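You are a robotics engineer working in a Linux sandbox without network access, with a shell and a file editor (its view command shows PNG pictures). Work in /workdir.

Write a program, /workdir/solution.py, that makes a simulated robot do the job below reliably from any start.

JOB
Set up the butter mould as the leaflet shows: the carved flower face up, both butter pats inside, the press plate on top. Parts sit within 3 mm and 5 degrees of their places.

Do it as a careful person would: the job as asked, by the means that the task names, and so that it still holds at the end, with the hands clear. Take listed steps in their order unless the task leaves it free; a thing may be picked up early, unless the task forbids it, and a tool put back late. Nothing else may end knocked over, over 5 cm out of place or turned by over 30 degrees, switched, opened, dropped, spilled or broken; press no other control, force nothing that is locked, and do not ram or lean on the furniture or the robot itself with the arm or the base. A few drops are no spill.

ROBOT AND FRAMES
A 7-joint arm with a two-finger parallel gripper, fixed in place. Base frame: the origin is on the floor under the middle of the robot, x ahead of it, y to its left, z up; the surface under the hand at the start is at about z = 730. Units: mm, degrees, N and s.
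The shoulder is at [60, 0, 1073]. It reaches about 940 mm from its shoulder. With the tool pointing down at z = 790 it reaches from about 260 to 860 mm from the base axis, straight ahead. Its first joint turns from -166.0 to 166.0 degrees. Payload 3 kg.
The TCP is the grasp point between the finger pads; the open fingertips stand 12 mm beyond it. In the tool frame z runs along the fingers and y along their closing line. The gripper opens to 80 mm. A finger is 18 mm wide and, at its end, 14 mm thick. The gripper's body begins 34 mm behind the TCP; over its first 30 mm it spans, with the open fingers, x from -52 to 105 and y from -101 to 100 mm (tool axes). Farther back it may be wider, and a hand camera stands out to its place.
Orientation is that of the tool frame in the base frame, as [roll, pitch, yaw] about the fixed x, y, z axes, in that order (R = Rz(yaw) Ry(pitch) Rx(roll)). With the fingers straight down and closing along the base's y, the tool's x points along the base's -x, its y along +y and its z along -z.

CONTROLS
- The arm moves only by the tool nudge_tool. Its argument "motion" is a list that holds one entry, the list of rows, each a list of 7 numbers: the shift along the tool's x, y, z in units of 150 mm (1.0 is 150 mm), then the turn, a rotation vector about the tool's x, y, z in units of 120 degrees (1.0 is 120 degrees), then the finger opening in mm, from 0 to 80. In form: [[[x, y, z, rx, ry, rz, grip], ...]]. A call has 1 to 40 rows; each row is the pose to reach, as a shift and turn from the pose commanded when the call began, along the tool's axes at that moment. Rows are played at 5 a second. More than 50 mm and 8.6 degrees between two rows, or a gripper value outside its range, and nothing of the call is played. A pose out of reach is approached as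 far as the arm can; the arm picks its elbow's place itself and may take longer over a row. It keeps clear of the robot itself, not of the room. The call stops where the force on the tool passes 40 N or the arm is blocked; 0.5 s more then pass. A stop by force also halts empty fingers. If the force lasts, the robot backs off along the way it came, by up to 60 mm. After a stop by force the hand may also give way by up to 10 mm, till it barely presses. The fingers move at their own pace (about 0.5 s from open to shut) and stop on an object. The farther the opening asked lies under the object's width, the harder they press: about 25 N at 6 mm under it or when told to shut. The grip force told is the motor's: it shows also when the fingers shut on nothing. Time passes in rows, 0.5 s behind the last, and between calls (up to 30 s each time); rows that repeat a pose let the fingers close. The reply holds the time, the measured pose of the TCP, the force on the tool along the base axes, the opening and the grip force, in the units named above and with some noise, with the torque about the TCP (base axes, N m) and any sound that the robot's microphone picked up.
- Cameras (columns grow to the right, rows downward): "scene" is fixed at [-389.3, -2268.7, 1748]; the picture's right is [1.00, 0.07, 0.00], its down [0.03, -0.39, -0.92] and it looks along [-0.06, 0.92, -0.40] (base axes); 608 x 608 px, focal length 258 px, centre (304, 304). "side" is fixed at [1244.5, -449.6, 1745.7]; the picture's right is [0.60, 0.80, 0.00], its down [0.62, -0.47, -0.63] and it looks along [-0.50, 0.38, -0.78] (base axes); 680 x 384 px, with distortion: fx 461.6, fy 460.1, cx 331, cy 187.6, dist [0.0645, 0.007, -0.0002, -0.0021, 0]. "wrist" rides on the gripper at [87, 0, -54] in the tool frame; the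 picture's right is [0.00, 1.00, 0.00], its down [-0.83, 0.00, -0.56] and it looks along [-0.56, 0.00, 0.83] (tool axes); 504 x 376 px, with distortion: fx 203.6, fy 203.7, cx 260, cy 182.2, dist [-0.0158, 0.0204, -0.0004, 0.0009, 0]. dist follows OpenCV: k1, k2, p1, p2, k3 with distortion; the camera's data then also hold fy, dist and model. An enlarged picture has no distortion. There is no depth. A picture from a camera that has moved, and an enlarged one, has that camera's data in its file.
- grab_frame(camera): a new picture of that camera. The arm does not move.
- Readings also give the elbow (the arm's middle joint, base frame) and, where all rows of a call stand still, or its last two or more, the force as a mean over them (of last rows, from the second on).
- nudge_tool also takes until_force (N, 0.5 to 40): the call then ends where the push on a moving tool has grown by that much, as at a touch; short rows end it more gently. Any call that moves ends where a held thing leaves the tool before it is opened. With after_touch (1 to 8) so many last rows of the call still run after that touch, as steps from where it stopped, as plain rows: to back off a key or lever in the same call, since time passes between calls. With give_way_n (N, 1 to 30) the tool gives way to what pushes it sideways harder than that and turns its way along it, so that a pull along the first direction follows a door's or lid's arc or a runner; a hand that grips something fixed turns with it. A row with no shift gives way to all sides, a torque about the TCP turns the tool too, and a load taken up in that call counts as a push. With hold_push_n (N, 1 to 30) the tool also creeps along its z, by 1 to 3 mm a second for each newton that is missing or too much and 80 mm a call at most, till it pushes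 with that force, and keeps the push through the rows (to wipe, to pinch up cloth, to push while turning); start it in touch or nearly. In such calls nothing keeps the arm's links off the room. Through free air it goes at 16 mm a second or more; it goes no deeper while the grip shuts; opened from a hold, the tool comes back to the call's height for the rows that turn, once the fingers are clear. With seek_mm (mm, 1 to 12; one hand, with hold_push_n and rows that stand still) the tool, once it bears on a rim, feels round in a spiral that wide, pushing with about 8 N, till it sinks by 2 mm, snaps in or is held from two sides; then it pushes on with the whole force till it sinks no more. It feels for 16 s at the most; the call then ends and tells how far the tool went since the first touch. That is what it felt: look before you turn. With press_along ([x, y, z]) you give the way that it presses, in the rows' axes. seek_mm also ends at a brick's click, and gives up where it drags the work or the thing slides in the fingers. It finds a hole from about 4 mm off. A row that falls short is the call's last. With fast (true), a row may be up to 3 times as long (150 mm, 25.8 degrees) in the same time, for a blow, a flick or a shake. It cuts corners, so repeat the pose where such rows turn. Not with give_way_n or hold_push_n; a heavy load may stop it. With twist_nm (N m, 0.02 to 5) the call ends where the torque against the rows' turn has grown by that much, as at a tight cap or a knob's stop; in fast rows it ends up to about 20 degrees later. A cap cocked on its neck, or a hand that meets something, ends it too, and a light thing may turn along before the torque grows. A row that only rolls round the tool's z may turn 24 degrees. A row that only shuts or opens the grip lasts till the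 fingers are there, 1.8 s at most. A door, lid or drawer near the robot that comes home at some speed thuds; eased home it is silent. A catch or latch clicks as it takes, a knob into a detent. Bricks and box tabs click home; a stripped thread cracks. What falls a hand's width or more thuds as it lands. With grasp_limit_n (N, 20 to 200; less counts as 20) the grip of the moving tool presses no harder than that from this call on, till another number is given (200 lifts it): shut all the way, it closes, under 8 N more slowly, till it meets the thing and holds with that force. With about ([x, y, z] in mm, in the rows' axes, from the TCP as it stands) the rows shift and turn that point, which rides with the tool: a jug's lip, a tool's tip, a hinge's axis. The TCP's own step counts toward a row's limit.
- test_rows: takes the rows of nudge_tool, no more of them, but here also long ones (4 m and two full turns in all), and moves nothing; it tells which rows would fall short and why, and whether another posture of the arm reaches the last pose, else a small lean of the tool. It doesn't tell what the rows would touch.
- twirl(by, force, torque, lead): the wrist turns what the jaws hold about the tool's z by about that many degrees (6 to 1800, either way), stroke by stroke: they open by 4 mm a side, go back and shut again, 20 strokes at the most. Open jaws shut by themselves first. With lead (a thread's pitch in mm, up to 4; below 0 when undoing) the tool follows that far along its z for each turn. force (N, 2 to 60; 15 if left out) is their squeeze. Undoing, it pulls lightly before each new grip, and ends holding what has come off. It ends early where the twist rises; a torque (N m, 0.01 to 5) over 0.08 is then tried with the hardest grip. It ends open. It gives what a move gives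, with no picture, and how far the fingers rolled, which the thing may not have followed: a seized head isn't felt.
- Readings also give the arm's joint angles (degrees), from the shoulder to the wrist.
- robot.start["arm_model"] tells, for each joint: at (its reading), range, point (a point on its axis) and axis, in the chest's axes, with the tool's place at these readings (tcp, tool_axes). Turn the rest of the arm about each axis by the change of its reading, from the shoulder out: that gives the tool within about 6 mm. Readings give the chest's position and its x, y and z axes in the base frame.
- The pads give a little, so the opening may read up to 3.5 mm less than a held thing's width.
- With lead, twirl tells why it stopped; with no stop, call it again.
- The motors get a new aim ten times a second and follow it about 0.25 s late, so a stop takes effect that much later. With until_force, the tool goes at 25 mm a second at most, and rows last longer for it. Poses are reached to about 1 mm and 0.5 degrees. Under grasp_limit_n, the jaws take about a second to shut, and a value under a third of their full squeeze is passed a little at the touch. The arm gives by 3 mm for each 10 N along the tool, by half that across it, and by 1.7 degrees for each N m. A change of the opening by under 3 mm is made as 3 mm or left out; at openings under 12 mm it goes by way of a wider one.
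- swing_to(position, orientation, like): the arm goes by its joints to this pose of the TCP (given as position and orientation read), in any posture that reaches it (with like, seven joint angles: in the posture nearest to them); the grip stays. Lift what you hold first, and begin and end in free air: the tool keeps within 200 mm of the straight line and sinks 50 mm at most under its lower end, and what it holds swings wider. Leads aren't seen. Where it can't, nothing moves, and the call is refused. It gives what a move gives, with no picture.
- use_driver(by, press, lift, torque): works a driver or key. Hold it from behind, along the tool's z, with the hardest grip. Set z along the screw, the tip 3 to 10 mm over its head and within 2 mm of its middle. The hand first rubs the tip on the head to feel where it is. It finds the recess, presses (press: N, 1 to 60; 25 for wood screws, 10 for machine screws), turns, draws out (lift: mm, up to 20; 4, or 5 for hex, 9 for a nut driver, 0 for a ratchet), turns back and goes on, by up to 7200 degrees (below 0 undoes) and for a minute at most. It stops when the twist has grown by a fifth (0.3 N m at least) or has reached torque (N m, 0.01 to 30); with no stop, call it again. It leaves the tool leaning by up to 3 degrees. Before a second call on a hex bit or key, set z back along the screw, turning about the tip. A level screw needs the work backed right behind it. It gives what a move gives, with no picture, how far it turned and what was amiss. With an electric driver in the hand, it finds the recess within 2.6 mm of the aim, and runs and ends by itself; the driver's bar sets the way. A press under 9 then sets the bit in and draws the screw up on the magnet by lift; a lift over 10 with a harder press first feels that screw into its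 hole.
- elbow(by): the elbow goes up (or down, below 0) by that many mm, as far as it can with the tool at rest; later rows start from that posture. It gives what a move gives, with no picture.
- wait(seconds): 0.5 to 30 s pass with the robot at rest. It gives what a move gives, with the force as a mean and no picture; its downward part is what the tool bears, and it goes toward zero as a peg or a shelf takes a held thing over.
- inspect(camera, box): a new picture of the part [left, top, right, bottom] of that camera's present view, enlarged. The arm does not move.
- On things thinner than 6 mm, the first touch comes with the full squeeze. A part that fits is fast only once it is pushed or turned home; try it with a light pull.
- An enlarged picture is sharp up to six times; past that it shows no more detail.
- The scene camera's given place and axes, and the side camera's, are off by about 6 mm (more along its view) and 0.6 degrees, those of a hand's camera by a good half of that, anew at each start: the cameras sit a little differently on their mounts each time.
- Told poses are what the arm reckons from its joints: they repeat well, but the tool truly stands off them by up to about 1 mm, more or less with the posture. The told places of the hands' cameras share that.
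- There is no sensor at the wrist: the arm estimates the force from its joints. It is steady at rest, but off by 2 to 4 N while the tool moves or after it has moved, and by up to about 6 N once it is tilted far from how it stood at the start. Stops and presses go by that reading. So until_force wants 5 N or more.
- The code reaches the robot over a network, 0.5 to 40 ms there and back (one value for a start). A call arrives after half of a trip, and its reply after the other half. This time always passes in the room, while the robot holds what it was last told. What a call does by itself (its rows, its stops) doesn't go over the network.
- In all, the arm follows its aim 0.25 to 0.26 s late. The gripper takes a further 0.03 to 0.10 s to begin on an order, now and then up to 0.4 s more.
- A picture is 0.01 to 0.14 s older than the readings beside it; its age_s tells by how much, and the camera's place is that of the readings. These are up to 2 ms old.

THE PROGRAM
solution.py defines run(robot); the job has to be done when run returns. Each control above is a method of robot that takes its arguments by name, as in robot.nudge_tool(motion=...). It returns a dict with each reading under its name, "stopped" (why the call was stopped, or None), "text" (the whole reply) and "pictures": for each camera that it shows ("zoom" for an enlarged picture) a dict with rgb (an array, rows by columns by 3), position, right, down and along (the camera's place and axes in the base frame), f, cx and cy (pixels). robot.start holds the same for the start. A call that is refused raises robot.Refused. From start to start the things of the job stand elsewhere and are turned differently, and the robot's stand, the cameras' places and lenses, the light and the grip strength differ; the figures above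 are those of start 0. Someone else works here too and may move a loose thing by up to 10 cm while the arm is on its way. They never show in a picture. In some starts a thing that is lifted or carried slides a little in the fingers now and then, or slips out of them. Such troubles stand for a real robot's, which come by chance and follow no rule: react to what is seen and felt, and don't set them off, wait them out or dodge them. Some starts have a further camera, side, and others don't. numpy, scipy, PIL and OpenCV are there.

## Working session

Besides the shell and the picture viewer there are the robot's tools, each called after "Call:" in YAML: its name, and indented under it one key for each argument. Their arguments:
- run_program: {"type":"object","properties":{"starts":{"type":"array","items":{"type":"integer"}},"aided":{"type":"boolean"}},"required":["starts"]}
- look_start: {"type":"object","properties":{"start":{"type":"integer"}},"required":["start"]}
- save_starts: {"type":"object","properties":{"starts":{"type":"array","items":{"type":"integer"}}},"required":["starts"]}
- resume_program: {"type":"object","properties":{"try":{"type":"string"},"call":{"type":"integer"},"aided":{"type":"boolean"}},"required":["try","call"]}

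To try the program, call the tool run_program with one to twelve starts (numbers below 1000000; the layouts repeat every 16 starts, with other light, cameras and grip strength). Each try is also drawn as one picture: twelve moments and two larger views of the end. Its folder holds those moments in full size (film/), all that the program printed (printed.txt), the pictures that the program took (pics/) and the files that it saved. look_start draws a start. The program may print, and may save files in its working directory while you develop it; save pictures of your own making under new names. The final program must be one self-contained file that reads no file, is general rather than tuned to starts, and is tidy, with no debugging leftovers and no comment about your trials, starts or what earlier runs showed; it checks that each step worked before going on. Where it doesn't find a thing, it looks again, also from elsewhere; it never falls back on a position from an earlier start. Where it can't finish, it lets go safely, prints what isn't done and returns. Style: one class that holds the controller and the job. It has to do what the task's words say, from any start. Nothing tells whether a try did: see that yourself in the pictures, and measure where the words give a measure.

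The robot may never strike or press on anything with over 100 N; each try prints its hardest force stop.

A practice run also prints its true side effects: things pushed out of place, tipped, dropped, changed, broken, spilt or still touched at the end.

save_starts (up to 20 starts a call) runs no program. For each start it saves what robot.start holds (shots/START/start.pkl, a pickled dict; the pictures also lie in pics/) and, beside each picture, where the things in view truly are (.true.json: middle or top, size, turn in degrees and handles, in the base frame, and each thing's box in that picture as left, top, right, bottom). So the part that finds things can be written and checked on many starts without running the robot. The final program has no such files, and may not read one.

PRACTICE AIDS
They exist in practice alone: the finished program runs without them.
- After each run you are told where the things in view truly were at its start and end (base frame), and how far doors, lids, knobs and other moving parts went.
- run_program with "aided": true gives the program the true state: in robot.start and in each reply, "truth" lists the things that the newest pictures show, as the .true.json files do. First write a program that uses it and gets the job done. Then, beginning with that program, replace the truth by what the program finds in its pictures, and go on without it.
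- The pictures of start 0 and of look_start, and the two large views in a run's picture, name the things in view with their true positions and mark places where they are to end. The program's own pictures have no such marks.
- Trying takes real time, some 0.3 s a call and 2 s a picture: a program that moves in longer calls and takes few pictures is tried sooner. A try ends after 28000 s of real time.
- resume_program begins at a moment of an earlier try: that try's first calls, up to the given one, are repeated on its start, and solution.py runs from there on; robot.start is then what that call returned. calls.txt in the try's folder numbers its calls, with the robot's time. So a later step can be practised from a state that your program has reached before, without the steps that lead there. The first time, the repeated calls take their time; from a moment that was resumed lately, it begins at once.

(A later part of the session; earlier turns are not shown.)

View /workdir/tmp/m_side0.png

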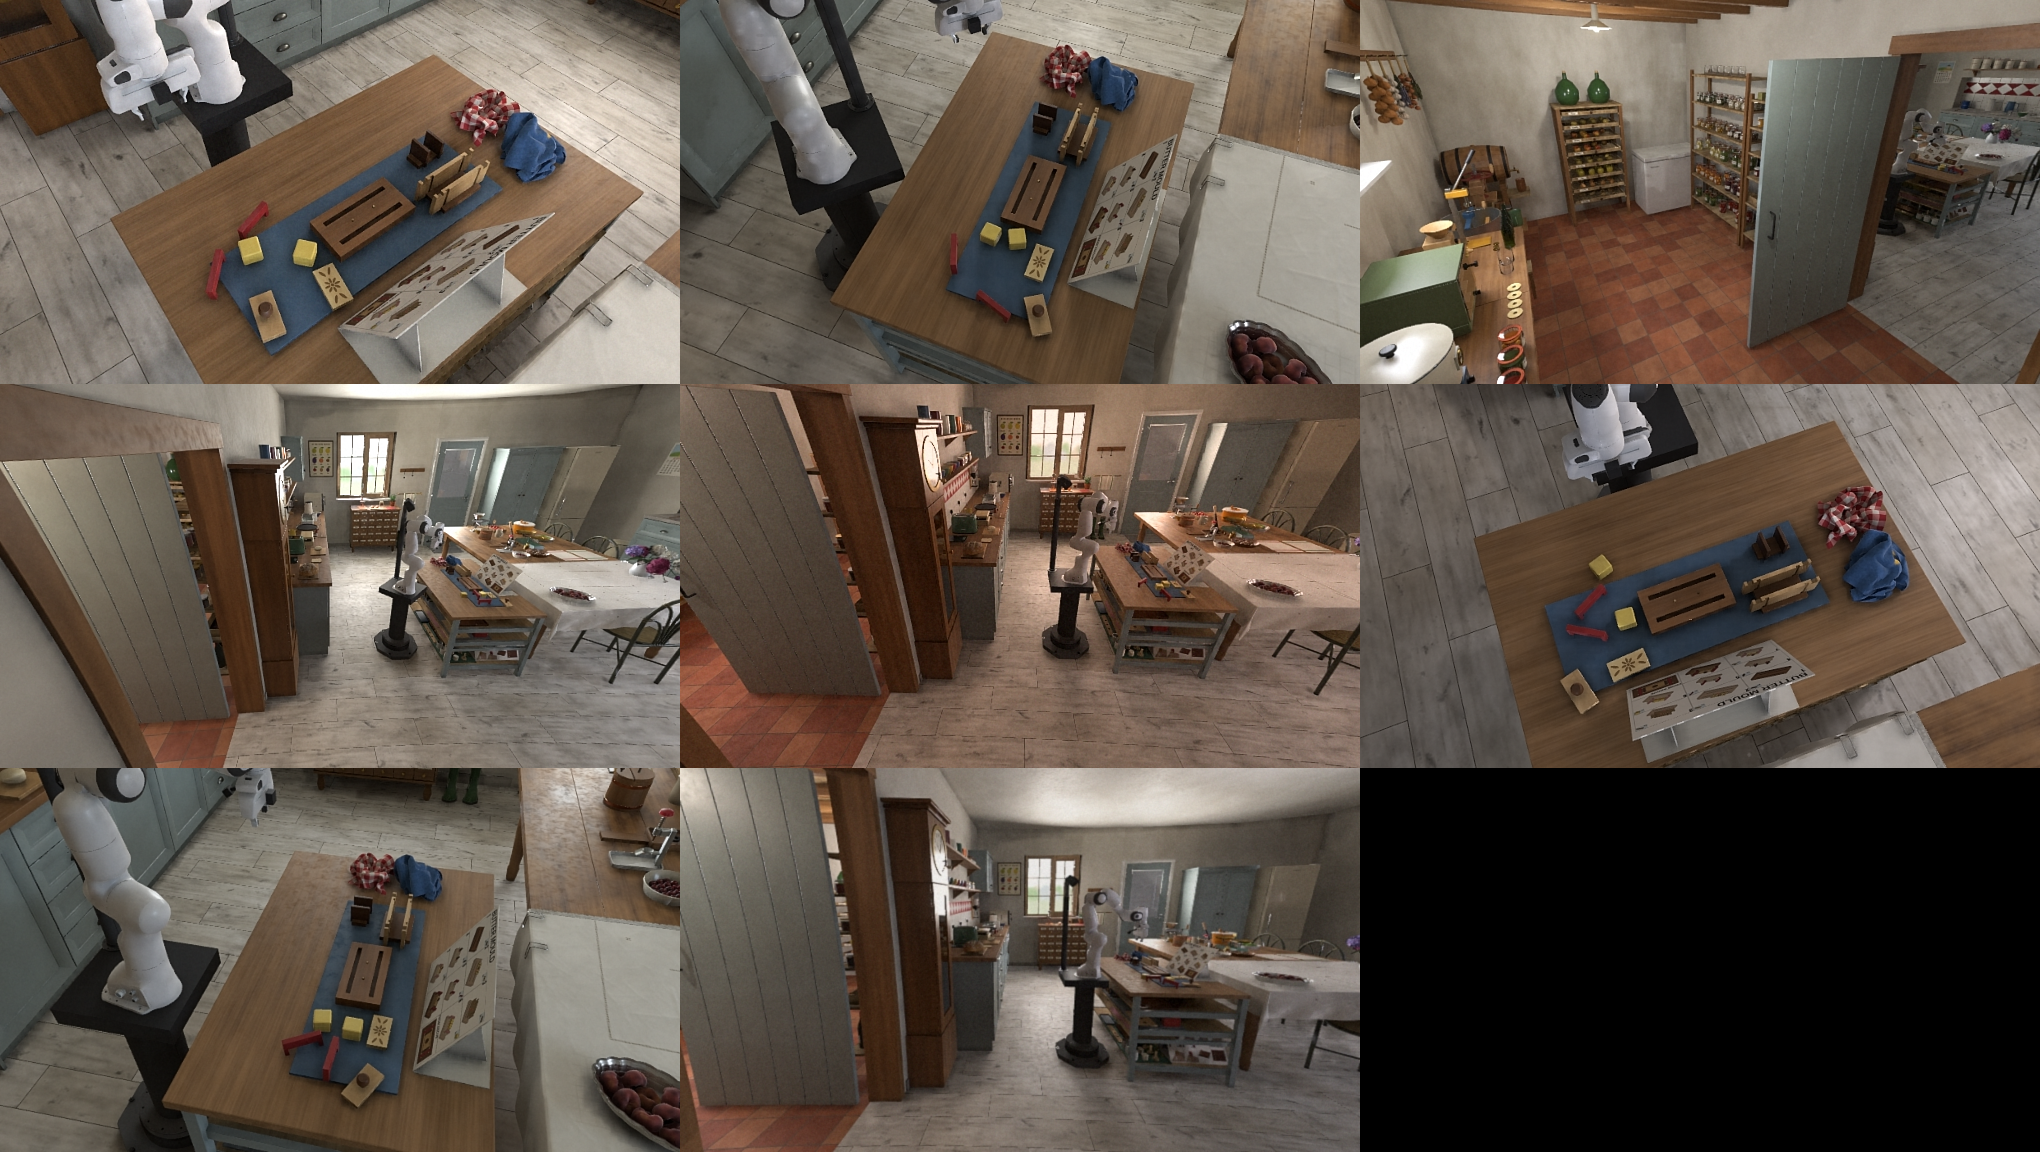

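View /workdir/tmp/m_side1.png

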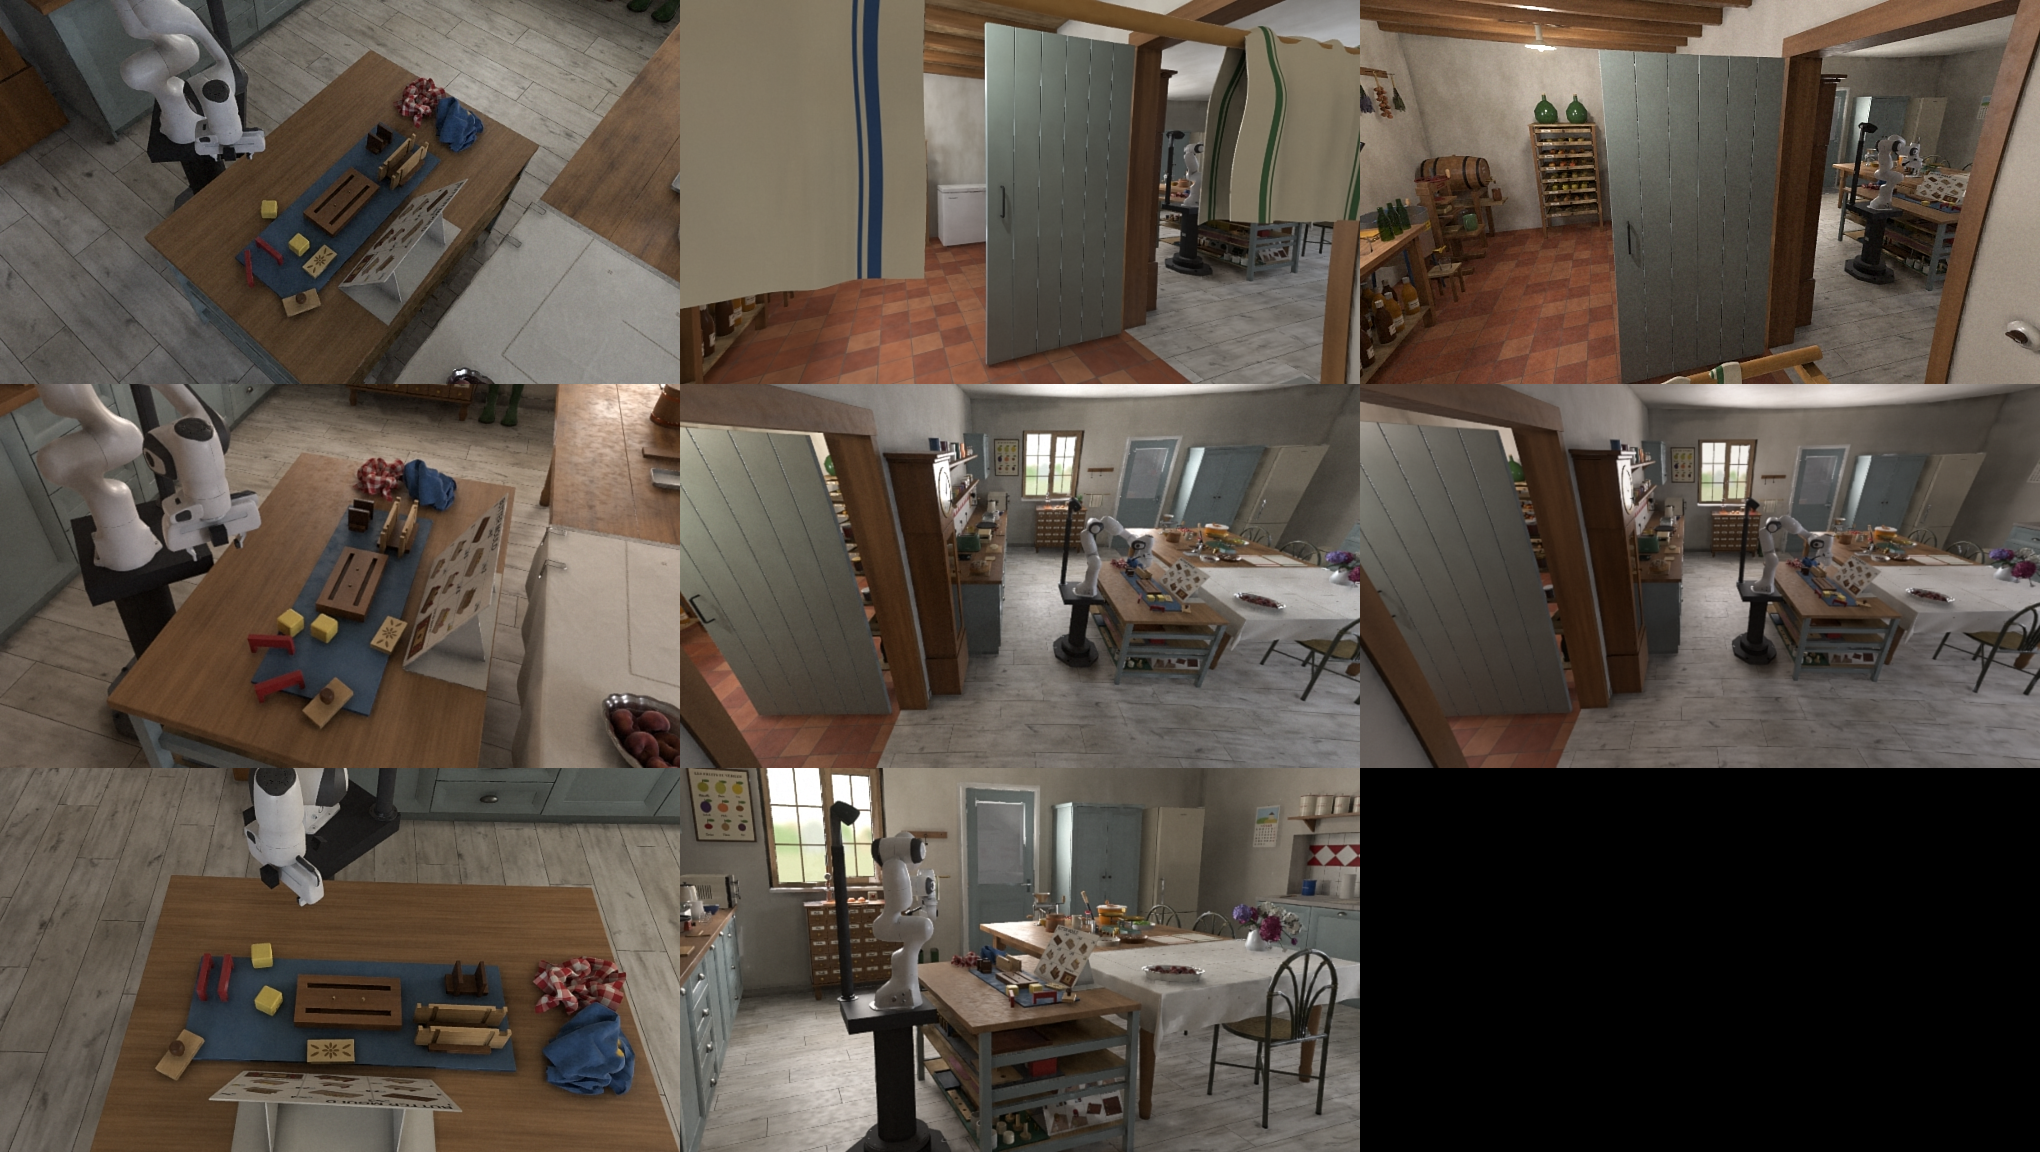

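```bash
cd /workdir; cat > tmp/base.py <<'E'
import numpy as np, cv2, pickle
from scipy.spatial.transform import Rotation as Rot
def Rz(a): return Rot.from_euler('z',a,degrees=True).as_matrix()
def Ry(a): return Rot.from_euler('y',a,degrees=True).as_matrix()
DOWN=np.diag([-1.,1,-1])
class B:
    def __init__(s,robot):
        s.r=robot; s.take(robot.start); s.g=80; s.n=0
    def take(s,o):
        s.o=o; s.p=np.array(o['position'],float); s.R=Rot.from_euler('xyz',o['orientation'],degrees=True).as_matrix()
    def move(s,p,R=None,g=None,step=40,**k):
        if R is None: R=s.R
        if g is not None: s.g=g
        d=s.R.T@(np.array(p,float)-s.p); w=Rot.from_matrix(s.R.T@R).as_rotvec(degrees=True)
        n=int(max(1,np.ceil(np.linalg.norm(d)/step),np.ceil(np.linalg.norm(w)/8)))
        rows=[[*(d*i/n/150),*(w*i/n/120),s.g] for i in range(1,n+1)]
        rows=[[float(x) for x in r] for r in rows]
        o=s.r.nudge_tool(motion=[rows],**k); s.take(o)
        print('move',np.round(p,1),'->',s.p,o['orientation'],o['stopped'],o['contact_force'],o['finger_gap'],o['joint angles'],list(o['pictures']))
        return o
    def zoom(s,box,name):
        o=s.r.inspect(camera='wrist',box=box); pickle.dump(o['pictures'],open(name+'.pkl','wb'))
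        print(name,{k:(v.shape if k=='rgb' else v) for k,v in o['pictures']['zoom'].items()})
        return o
E
cat tmp/base.py > solution.py; cat >> solution.py <<'E'
def run(robot):
    b=B(robot)
    o=b.move([600,40,1020],DOWN); print(o['text'])
    o=b.move([720,40,980],Ry(-25)@DOWN)
    o=robot.grab_frame(camera='wrist'); print(o['text'])
    o=b.zoom([130,60,380,250],'z0'); print(o['text'])
    b.zoom([160,80,260,160],'z1')
    b.move([650,40,900],DOWN)
    b.zoom([160,80,360,230],'z2')
    b.move([720,300,920],DOWN)
    b.zoom([160,80,360,230],'z3')
    b.move([600,330,900],DOWN)
    b.zoom([160,80,360,230],'z4')
    b.move([640,-250,950],DOWN)
    b.zoom([130,60,390,255],'z5')
E
```

```text
(no output)
```

Call:
run_program:
  starts: [2]

```text
start 2: the program ran to its end; ended at 13 s after 13 calls; force stops 0; side effects: none; picture: runs/003_start2/film.png
truly, at the start (base frame, mm): carved flower plate middle [747.0, -197.0, 747.0], turned -19.0 degrees; grooved side board middle [687.0, 295.0, 780.0], turned -90.0 degrees; dark end board middle [585.0, 358.0, 775.0], turned -90.0 degrees; red clamp middle [600.0, -260.0, 766.0], turned -90.0 degrees; butter pat middle [527.0, -194.0, 761.0], turned 51.0 degrees; grooved side board middle [743.0, 295.0, 780.0], turned -90.0 degrees; dark end board middle [585.0, 302.0, 775.0], turned -90.0 degrees; red clamp middle [549.0, -352.0, 761.0], turned -10.0 degrees; butter pat middle [617.0, -164.0, 761.0], turned 17.0 degrees; knobbed press plate middle [730.0, -290.0, 767.0], turned 0.0 degrees; butter mould sole middle [650.0, 40.0, 758.0], turned -90.0 degrees; blue work board middle [660.0, 40.0, 743.0], turned -90.0 degrees
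truly, at the end (base frame, mm): carved flower plate middle [747.0, -197.0, 747.0], turned -19.0 degrees; grooved side board middle [687.0, 295.0, 780.0], turned -90.0 degrees; dark end board middle [585.0, 358.0, 775.0], turned -90.0 degrees; red clamp middle [600.0, -260.0, 766.0], turned -90.0 degrees; butter pat middle [527.0, -194.0, 761.0], turned 51.0 degrees; grooved side board middle [743.0, 295.0, 780.0], turned -90.0 degrees; dark end board middle [585.0, 302.0, 775.0], turned -90.0 degrees; red clamp middle [549.0, -352.0, 761.0], turned -10.0 degrees; butter pat middle [617.0, -164.0, 761.0], turned 17.0 degrees; knobbed press plate middle [730.0, -290.0, 767.0], turned 0.0 degrees; butter mould sole middle [650.0, 40.0, 758.0], turned -90.0 degrees; blue work board middle [660.0, 40.0, 743.0], turned -90.0 degrees; breakfast tray middle [485.0, -250.0, 580.0], turned -90.0 degrees; butter mould leaflet middle [931.0, 11.0, 863.0], turned -92.0 degrees
3, 7.0, 1386.1]
joints allow a turn about the tool's z of: [110.0, -210.0]
chest position: [-0.0, 0.2, 1073.1]
chest axes: [[1.0, 0.0, 0.0], [0.0, 1.0, 0.0], [0.0, 0.0, 1.0]]
move [720  40 980] -> [720.3  40.9 980.6] [-179.8, 24.9, -180.0] None [-2.4, -1.1, 1.8] 80.2 [3.2, 16.7, 0.2, 119.5, -5.1, 19.0, 7.9] []
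taken
z0 {'position': array([619.6,  40.4, 992.4]), 'right': array([-0.001 ,  1.    , -0.0028]), 'down': array([0.5126, 0.0029, 0.8586]), 'along': array([ 8.586e-01, -6.000e-04, -5.126e-01]), 'f': 402.2, 'cx': 262.2, 'cy': 241.9, 'age_s': 0.078, 'rgb': (376, 504, 3)}
1.98 times; it has an f, cx and cy of its own
z1 {'position': array([619.6,  40.4, 992.4]), 'right': array([-0.001 ,  1.    , -0.0028]), 'down': array([0.5126, 0.0029, 0.8586]), 'along': array([ 8.586e-01, -6.000e-04, -5.126e-01]), 'f': 955.0, 'cx': 487.4, 'cy': 480.5, 'age_s': 0.098, 'rgb': (376, 504, 3)}
move [650  40 900] -> [650.8  40.  899.6] [179.7, 0.4, -180.0] None [-0.8, -0.3, -0.6] 80.2 [1.6, 20.4, 2.3, 118.4, -0.8, 40.7, 4.3] []
z2 {'position': array([563.6,  39.2, 952.4]), 'right': array([-0.0026,  1.    ,  0.0049]), 'down': array([ 8.219e-01, -6.000e-04,  5.695e-01]), 'along': array([ 0.5695,  0.0055, -0.8219]), 'f': 509.4, 'cx': 252.3, 'cy': 256.3, 'age_s': 0.106, 'rgb': (376, 504, 3)}
move [720 300 920] -> [719.5 300.4 918. ] [-179.9, -0.5, 180.0] None [-2.2, 1.1, -0.7] 80.2 [19.9, 41.0, 6.1, 81.0, -4.5, 58.8, 26.8] []
z3 {'position': array([633.6, 300. , 972.6]), 'right': array([-0.0025,  1.    , -0.002 ]), 'down': array([0.8315, 0.0032, 0.5556]), 'along': array([ 5.556e-01, -2.000e-04, -8.315e-01]), 'f': 509.4, 'cx': 252.3, 'cy': 256.3, 'age_s': 0.105, 'rgb': (376, 504, 3)}
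move [600 330 900] -> [599.9 329.5 901. ] [-180.0, 0.2, -180.0] None [-0.5, 1.3, -0.6] 80.2 [24.3, 26.4, 7.7, 108.6, -5.0, 45.1, 34.7] []
z4 {'position': array([513.3, 329. , 953.8]), 'right': array([-1.3e-03,  1.0e+00, -1.0e-04]), 'down': array([0.8245, 0.0011, 0.5658]), 'along': array([ 5.658e-01,  7.000e-04, -8.245e-01]), 'f': 509.4, 'cx': 252.3, 'cy': 256.3, 'age_s': 0.087, 'rgb': (376, 504, 3)}
move [ 640 -250  950] -> [ 641.  -250.3  950.1] [179.8, 0.1, 180.0] None [-0.8, 0.1, -1.0] 80.2 [-15.8, 22.2, -8.2, 107.1, 4.3, 51.0, -26.1] []
z5 {'position': array([ 554.6, -251.3, 1003.2]), 'right': array([-0.0026,  1.    ,  0.0029]), 'down': array([8.255e-01, 6.000e-04, 5.644e-01]), 'along': array([ 0.5644,  0.0039, -0.8255]), 'f': 391.9, 'cx': 252.3, 'cy': 235.6, 'age_s': 0.087, 'rgb': (376, 504, 3)}
```

```bash
cd /workdir; ls -R runs/003_start2; cat runs/003_start2/printed.txt | head -30; cat runs/003_start2/calls.txt; python3 -c "
import cv2,glob,numpy as np
fs=sorted(glob.glob('runs/003_start2/pics/*.png')); print(fs)
"
```

```text
runs/003_start2:
calls.txt
film
film.png
pics
printed.txt
solution.py
z0.pkl
z1.pkl
z2.pkl
z3.pkl
z4.pkl
z5.pkl

runs/003_start2/film:
00_0s.png
01_0s.png
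02_6s.png
03_6s.png
04_6s.png
05_6s.png
06_13s.png
07_13s.png
08_13s.png
09_13s.png
10_13s.png
11_13s.png

runs/003_start2/pics:
000_scene.json
000_scene.png
000_side.json
000_side.png
000_wrist.json
000_wrist.png
003_wrist.json
003_wrist.png
004_zoom.json
004_zoom.png
005_zoom.json
005_zoom.png
008_zoom.json
008_zoom.png
010_zoom.json
010_zoom.png
012_zoom.json
012_zoom.png
015_zoom.json
015_zoom.png
move [ 600   40 1020] -> [ 599.3   39.7 1019.8] [180.0, 0.0, 180.0] None [-1.8, 1.0, 0.2] 80.2 [2.4, 2.0, 1.9, 124.0, -0.1, 54.0, 4.3] []
time: 2.3
position: [599.3, 39.7, 1019.8]
orientation: [180.0, 0.0, 180.0]
contact_force: [-1.8, 1.0, 0.2]
moment: [-0.3, -0.23, 0.16]
finger_gap: 80.2
grasp_force: 0.0
joint angles: [2.4, 2.0, 1.9, 124.0, -0.1, 54.0, 4.3]
elbow: [153.3, 7.0, 1386.1]
joints allow a turn about the tool's z of: [110.0, -210.0]
chest position: [-0.0, 0.2, 1073.1]
chest axes: [[1.0, 0.0, 0.0], [0.0, 1.0, 0.0], [0.0, 0.0, 1.0]]
move [720  40 980] -> [720.3  40.9 980.6] [-179.8, 24.9, -180.0] None [-2.4, -1.1, 1.8] 80.2 [3.2, 16.7, 0.2, 119.5, -5.1, 19.0, 7.9] []
taken
z0 {'position': array([619.6,  40.4, 992.4]), 'right': array([-0.001 ,  1.    , -0.0028]), 'down': array([0.5126, 0.0029, 0.8586]), 'along': array([ 8.586e-01, -6.000e-04, -5.126e-01]), 'f': 402.2, 'cx': 262.2, 'cy': 241.9, 'age_s': 0.078, 'rgb': (376, 504, 3)}
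1.98 times; it has an f, cx and cy of its own
z1 {'position': array([619.6,  40.4, 992.4]), 'right': array([-0.001 ,  1.    , -0.0028]), 'down': array([0.5126, 0.0029, 0.8586]), 'along': array([ 8.586e-01, -6.000e-04, -5.126e-01]), 'f': 955.0, 'cx': 487.4, 'cy': 480.5, 'age_s': 0.098, 'rgb': (376, 504, 3)}
move [650  40 900] -> [650.8  40.  899.6] [179.7, 0.4, -180.0] None [-0.8, -0.3, -0.6] 80.2 [1.6, 20.4, 2.3, 118.4, -0.8, 40.7, 4.3] []
z2 {'position': array([563.6,  39.2, 952.4]), 'right': array([-0.0026,  1.    ,  0.0049]), 'down': array([ 8.219e-01, -6.000e-04,  5.695e-01]), 'along': array([ 0.5695,  0.0055, -0.8219]), 'f': 509.4, 'cx': 252.3, 'cy': 256.3, 'age_s': 0.106, 'rgb': (376, 504, 3)}
move [720 300 920] -> [719.5 300.4 918. ] [-179.9, -0.5, 180.0] None [-2.2, 1.1, -0.7] 80.2 [19.9, 41.0, 6.1, 81.0, -4.5, 58.8, 26.8] []
z3 {'position': array([633.6, 300. , 972.6]), 'right': array([-0.0025,  1.    , -0.002 ]), 'down': array([0.8315, 0.0032, 0.5556]), 'along': array([ 5.556e-01, -2.000e-04, -8.315e-01]), 'f': 509.4, 'cx': 252.3, 'cy': 256.3, 'age_s': 0.105, 'rgb': (376, 504, 3)}
move [600 330 900] -> [599.9 329.5 901. ] [-180.0, 0.2, -180.0] None [-0.5, 1.3, -0.6] 80.2 [24.3, 26.4, 7.7, 108.6, -5.0, 45.1, 34.7] []
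z4 {'position': array([513.3, 329. , 953.8]), 'right': array([-1.3e-03,  1.0e+00, -1.0e-04]), 'down': array([0.8245, 0.0011, 0.5658]), 'along': array([ 5.658e-01,  7.000e-04, -8.245e-01]), 'f': 509.4, 'cx': 252.3, 'cy': 256.3, 'age_s': 0.087, 'rgb': (376, 504, 3)}
move [ 640 -250  950] -> [ 641.  -250.3  950.1] [179.8, 0.1, 180.0] None [-0.8, 0.1, -1.0] 80.2 [-15.8, 22.2, -8.2, 107.1, 4.3, 51.0, -26.1] []
z5 {'position': array([ 554.6, -251.3, 1003.2]), 'right': array([-0.0026,  1.    ,  0.0029]), 'down': array([8.255e-01, 6.000e-04, 5.644e-01]), 'along': array([ 0.5644,  0.0039, -0.8255]), 'f': 391.9, 'cx': 252.3, 'cy': 235.6, 'age_s': 0.087, 'rgb': (376, 504, 3)}
1 2.3 s nudge_tool
2 4.4 s nudge_tool
3 4.4 s grab_frame
4 4.4 s inspect
5 4.4 s inspect
6 5.7 s nudge_tool
7 5.8 s inspect
8 7.9 s nudge_tool
9 7.9 s inspect
10 9.3 s nudge_tool
11 9.4 s inspect
12 12.9 s nudge_tool
13 12.9 s inspect
['runs/003_start2/pics/000_scene.png', 'runs/003_start2/pics/000_side.png', 'runs/003_start2/pics/000_wrist.png', 'runs/003_start2/pics/003_wrist.png', 'runs/003_start2/pics/004_zoom.png', 'runs/003_start2/pics/005_zoom.png', 'runs/003_start2/pics/008_zoom.png', 'runs/003_start2/pics/010_zoom.png', 'runs/003_start2/pics/012_zoom.png', 'runs/003_start2/pics/015_zoom.png']
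```

View /workdir/runs/003_start2/film.png

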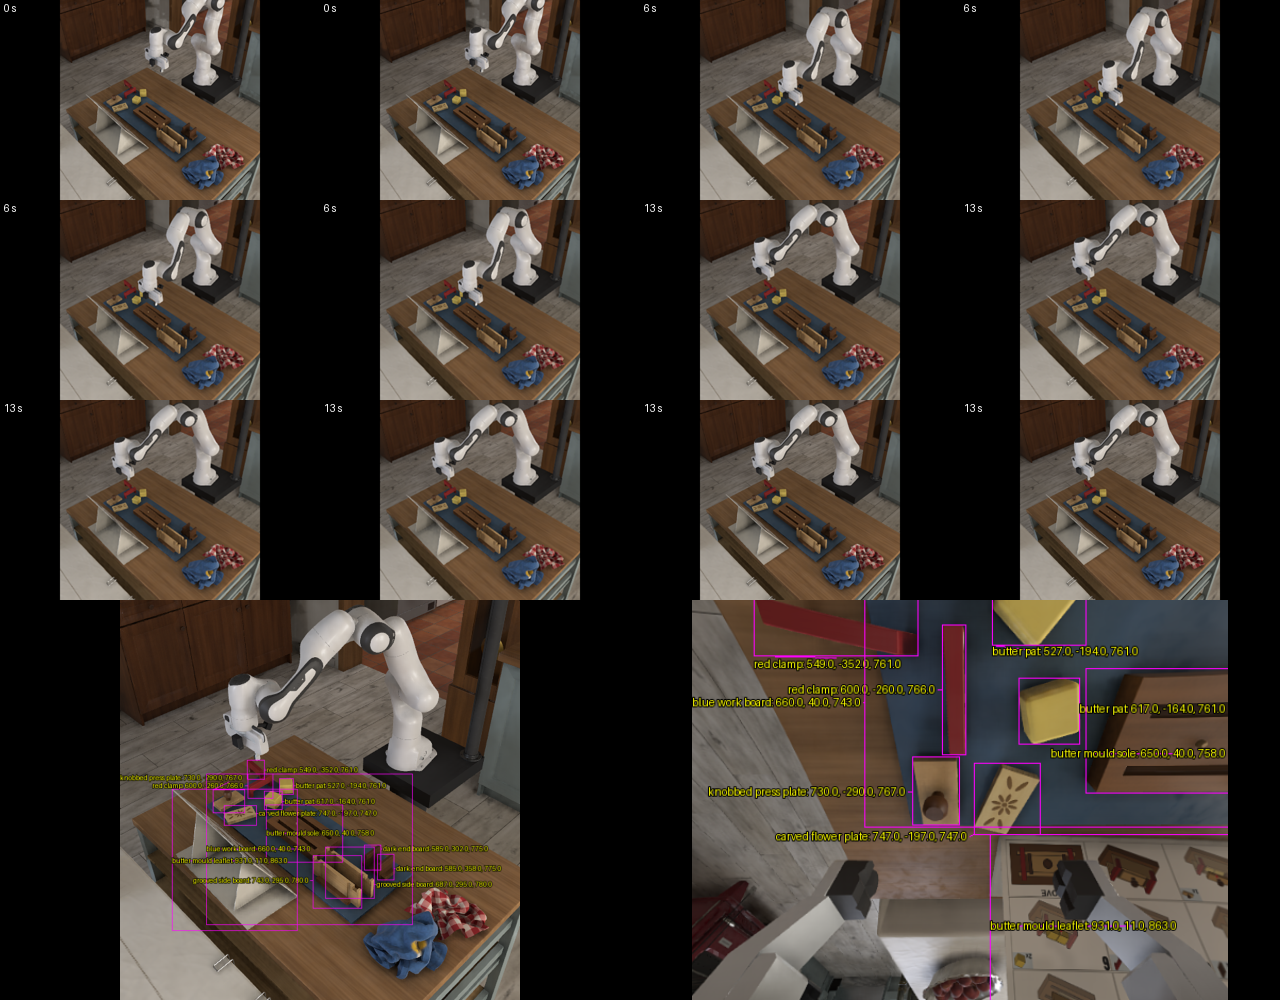

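```bash
cd /workdir; python3 -c "
import cv2,glob,numpy as np
fs=['003_wrist','004_zoom','008_zoom','010_zoom','012_zoom','015_zoom']
ims=[cv2.resize(cv2.imread('runs/003_start2/pics/'+f+'.png')[::-1,::-1],None,fx=1.3,fy=1.3,interpolation=cv2.INTER_CUBIC) for f in fs]
cv2.imwrite('tmp/a.png',np.vstack([np.hstack(ims[:3]),np.hstack(ims[3:])]))
"
```

```text
(no output)
```

View /workdir/tmp/a.png

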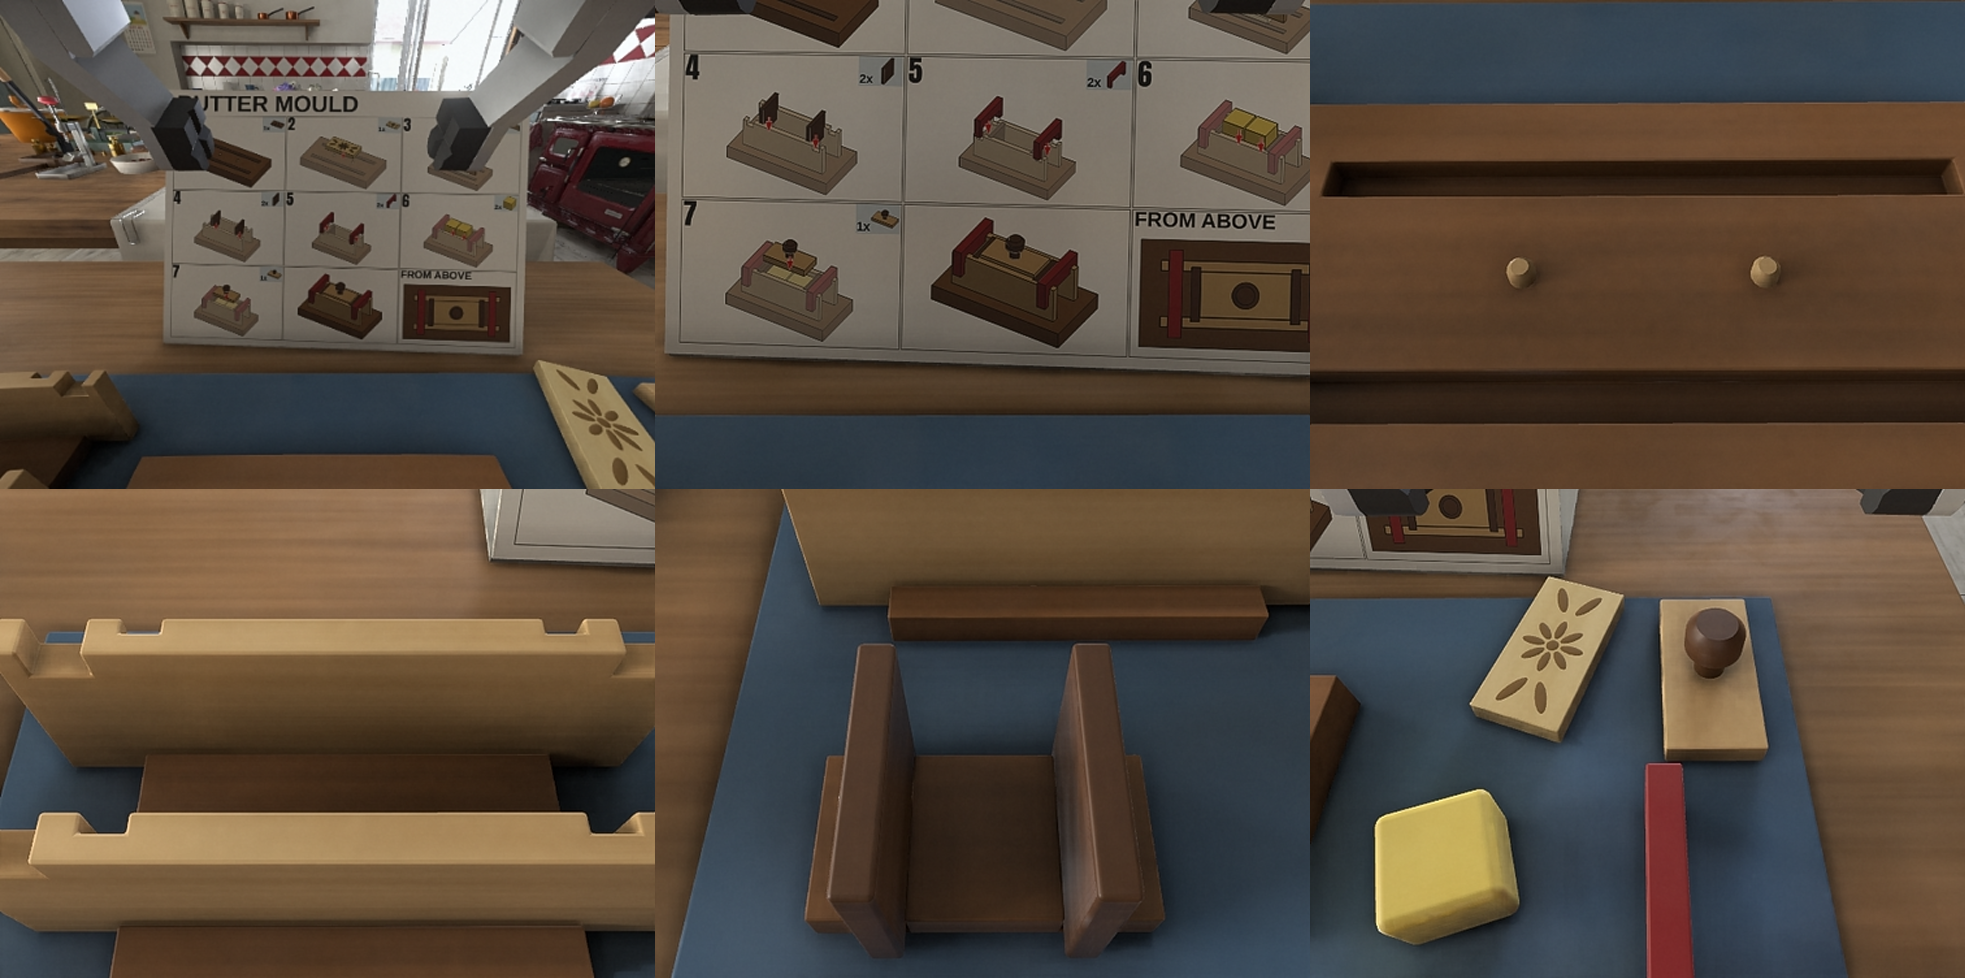

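```bash
cd /workdir; cat >> tmp/base.py <<'E'
    def cam(s):
        o=s.r.grab_frame(camera='wrist'); c=o['pictures']['wrist']
        A=np.array([c['right'],c['down'],c['along']]).T
        s.cR=s.R.T@A; s.cp=s.R.T@(np.array(c['position'])-s.p); s.K=c
    def px(s,P):
        q=(s.R@s.cR).T@(np.array(P,float)-s.p-s.R@s.cp)
        return np.array([s.K['cx']+s.K['f']*q[0]/q[2],s.K['cy']+s.K['f']*q[1]/q[2]])
    def at(s,P,z,name):
        u,v=s.px(P); w,h=252/z,188/z
        u=np.clip(u,w,504-w); v=np.clip(v,h,376-h)
        o=s.r.inspect(camera='wrist',box=[int(u-w),int(v-h),int(u+w),int(v+h)]); pickle.dump(o['pictures']['zoom'],open(name+'.pkl','wb'))
E
cat tmp/base.py > solution.py; cat >> solution.py <<'E'
def run(robot):
    b=B(robot); b.cam()
    o=b.move([600,40,1020],DOWN)
    o=b.move([700,11,1060],Ry(-15)@DOWN)
    n=np.array([0.7,0,0.72])
    for i,t in enumerate([85,-5,-95]):
        for j,y in enumerate([130,11,-110]):
            b.at(np.array([931,y,863])+n*t,4.5,f'l{i}{j}')
    b.move([650,40,860],DOWN)
    b.at([650,40,766],3,'sole_a'); b.at([650,130,766],3,'sole_b'); b.at([650,-50,766],3,'sole_c')
    b.move([650,40,900],DOWN)
    b.move([650,0,900],Rz(90)@DOWN)
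    b.at([650,40,766],2,'sole_d'); b.at([650,130,766],4,'sole_e'); b.at([650,-60,766],4,'sole_f')
    b.move([650,200,950],Rz(90)@DOWN)
    b.move([715,230,900],Rz(90)@DOWN)
    b.at([715,220,800],3,'side_a'); b.at([715,370,800],5,'side_b')
    b.move([585,330,900],Rz(90)@DOWN)
    b.at([585,330,790],2.5,'end_a')
    b.move([715,330,950],Rz(90)@DOWN)
    b.move([715,295,950],Rz(175)@DOWN)
    b.at([715,295,790],2,'side_c'); b.at([715,220,800],5,'side_d')
    b.move([600,100,1000],Rz(90)@DOWN)
    b.move([600,-200,950],Rz(0)@DOWN)
    b.move([600,-160,880],Rz(-90)@DOWN)
    b.at([600,-260,770],3,'clamp_a');b.at([549,-352,770],4,'clamp_b');b.at([730,-290,770],4,'press_a');b.at([747,-197,750],4,'flower_a');b.at([617,-164,760],4,'pat_a')
E
```

```text
(no output)
```

Call:
run_program:
  starts: [2]

```text
start 2: the program ran to its end; ended at 26 s after 39 calls; force stops 0; side effects: none; picture: runs/004_start2/film.png
truly, at the start (base frame, mm): carved flower plate middle [747.0, -197.0, 747.0], turned -19.0 degrees; grooved side board middle [687.0, 295.0, 780.0], turned -90.0 degrees; dark end board middle [585.0, 358.0, 775.0], turned -90.0 degrees; red clamp middle [600.0, -260.0, 766.0], turned -90.0 degrees; butter pat middle [527.0, -194.0, 761.0], turned 51.0 degrees; grooved side board middle [743.0, 295.0, 780.0], turned -90.0 degrees; dark end board middle [585.0, 302.0, 775.0], turned -90.0 degrees; red clamp middle [549.0, -352.0, 761.0], turned -10.0 degrees; butter pat middle [617.0, -164.0, 761.0], turned 17.0 degrees; knobbed press plate middle [730.0, -290.0, 767.0], turned 0.0 degrees; butter mould sole middle [650.0, 40.0, 758.0], turned -90.0 degrees; blue work board middle [660.0, 40.0, 743.0], turned -90.0 degrees
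truly, at the end (base frame, mm): carved flower plate middle [747.0, -197.0, 747.0], turned -19.0 degrees; grooved side board middle [687.0, 295.0, 780.0], turned -90.0 degrees; dark end board middle [585.0, 358.0, 775.0], turned -90.0 degrees; red clamp middle [600.0, -260.0, 766.0], turned -90.0 degrees; butter pat middle [527.0, -194.0, 761.0], turned 51.0 degrees; grooved side board middle [743.0, 295.0, 780.0], turned -90.0 degrees; dark end board middle [585.0, 302.0, 775.0], turned -90.0 degrees; red clamp middle [549.0, -352.0, 761.0], turned -10.0 degrees; butter pat middle [617.0, -164.0, 761.0], turned 17.0 degrees; knobbed press plate middle [730.0, -290.0, 767.0], turned 0.0 degrees; butter mould sole middle [650.0, 40.0, 758.0], turned -90.0 degrees; blue work board middle [660.0, 40.0, 743.0], turned -90.0 degrees; breakfast tray middle [485.0, -250.0, 580.0], turned -90.0 degrees; butter mould leaflet middle [931.0, 11.0, 863.0], turned -92.0 degrees; yellow hive body middle [542.0, 20.0, 484.0], turned -90.0 degrees
move [ 600   40 1020] -> [ 599.7   40.6 1020. ] [-179.9, -0.1, 180.0] None [-1.4, 1.9, 0.2] 80.2 [2.4, 2.2, 1.9, 123.7, -0.2, 54.3, 4.5] []
move [ 700   11 1060] -> [ 700.2   10.3 1060.2] [179.8, 15.1, -180.0] None [-0.9, 0.0, 1.4] 80.2 [0.5, 9.3, 0.4, 112.8, -0.1, 42.7, 1.0] []
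move [650  40 860] -> [650.4  40.7 859.5] [179.8, 0.1, 179.9] None [-0.6, -0.7, 1.4] 80.2 [2.6, 24.9, 1.4, 118.4, -0.7, 36.6, 4.5] []
move [650  40 900] -> [649.4  39.6 900.9] [-179.8, -0.2, 179.8] None [-0.3, -0.1, -0.5] 80.2 [2.7, 20.4, 1.2, 118.1, -0.9, 41.8, 4.6] []
move [650   0 900] -> [6.504e+02 4.000e-01 9.003e+02] [-180.0, -0.1, -89.5] None [0.5, -0.7, 0.6] 80.2 [-13.7, 20.9, 14.1, 118.3, -7.6, 41.6, -85.3] []
move [650 200 950] -> [650.8 199.8 949. ] [-179.9, -0.3, -90.5] None [-1.4, -0.3, -1.8] 80.2 [0.9, 21.8, 19.2, 109.2, -9.5, 50.6, -64.6] []
move [715 230 900] -> [714.7 230.1 900.6] [179.8, 0.2, -89.9] None [-0.5, 0.4, 0.4] 80.2 [4.9, 37.6, 17.4, 91.5, -12.9, 53.0, -63.4] []
move [585 330 900] -> [585.1 329.5 899.9] [-179.9, 0.2, -90.0] None [0.0, -0.5, -1.4] 80.2 [12.2, 26.1, 21.0, 111.5, -12.9, 44.5, -49.5] []
move [715 330 950] -> [714.2 330.6 950.2] [180.0, -0.2, -89.8] None [-2.2, 1.5, 0.9] 80.2 [13.4, 41.6, 18.6, 77.2, -13.9, 63.5, -56.4] []
move [715 295 950] -> [715.5 294.2 949.5] [-179.8, -0.2, -5.0] None [-1.5, 0.2, -1.6] 80.2 [-0.3, 41.7, 32.7, 82.2, -23.8, 62.8, -138.4] []
move [ 600  100 1000] -> [ 600.1  101.3 1000.6] [-179.9, -0.1, -90.5] None [-1.0, 0.4, 0.3] 80.2 [-12.4, 5.2, 23.4, 123.5, -2.8, 51.6, -76.9] []
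move [ 600 -200  950] -> [ 602.5 -199.7  950.1] [180.0, -0.1, -179.8] None [1.0, 1.3, 0.8] 80.2 [-23.4, 13.6, 3.3, 119.8, -1.1, 46.8, -19.7] []
move [ 600 -160  880] -> [ 599.2 -159.8  880.2] [-179.9, -0.1, 90.0] None [-1.0, 0.6, 0.1] 80.2 [-9.0, 18.8, -7.5, 124.6, 4.1, 36.9, 70.6] []
```

```bash
cd /workdir; cat > tmp/show.py <<'E'
import sys,cv2,pickle,numpy as np,json,os
def load(f):
    if f.endswith('.pkl'):
        d=pickle.load(open(f,'rb')); d=d.get('zoom',d); return d
    d=json.load(open(f.replace('.png','.json'))); d['rgb']=cv2.imread(f)[...,::-1].copy(); return d
def mont(ims,cols,out,names=None):
    ims=[np.ascontiguousarray(i) for i in ims]
    if names:
        for i,n in zip(ims,names): cv2.putText(i,n,(4,16),0,0.55,(0,255,0),1)
    H=max(i.shape[0] for i in ims);W=max(i.shape[1] for i in ims)
    ims=[cv2.copyMakeBorder(i,0,H-i.shape[0],0,W-i.shape[1],0) for i in ims]
    while len(ims)%cols: ims.append(ims[0]*0)
    cv2.imwrite(out,np.vstack([np.hstack(ims[r:r+cols]) for r in range(0,len(ims),cols)])[...,::-1])
if __name__=='__main__':
    cols=int(sys.argv[1]); sc=float(sys.argv[2]); fs=sys.argv[3:]
    ims=[cv2.resize(load(f)['rgb'][::-1,::-1],None,fx=sc,fy=sc,interpolation=cv2.INTER_CUBIC if sc>1 else cv2.INTER_AREA) for f in fs]
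    mont(ims,cols,'tmp/a.png',[os.path.basename(f)[:-4] for f in fs])
E
python3 tmp/show.py 3 1.1 runs/004_start2/l*.pkl; cp tmp/a.png tmp/b.png; python3 tmp/show.py 4 1 runs/004_start2/{s,e,c,p,f}*.pkl
```

```text
(no output)
```

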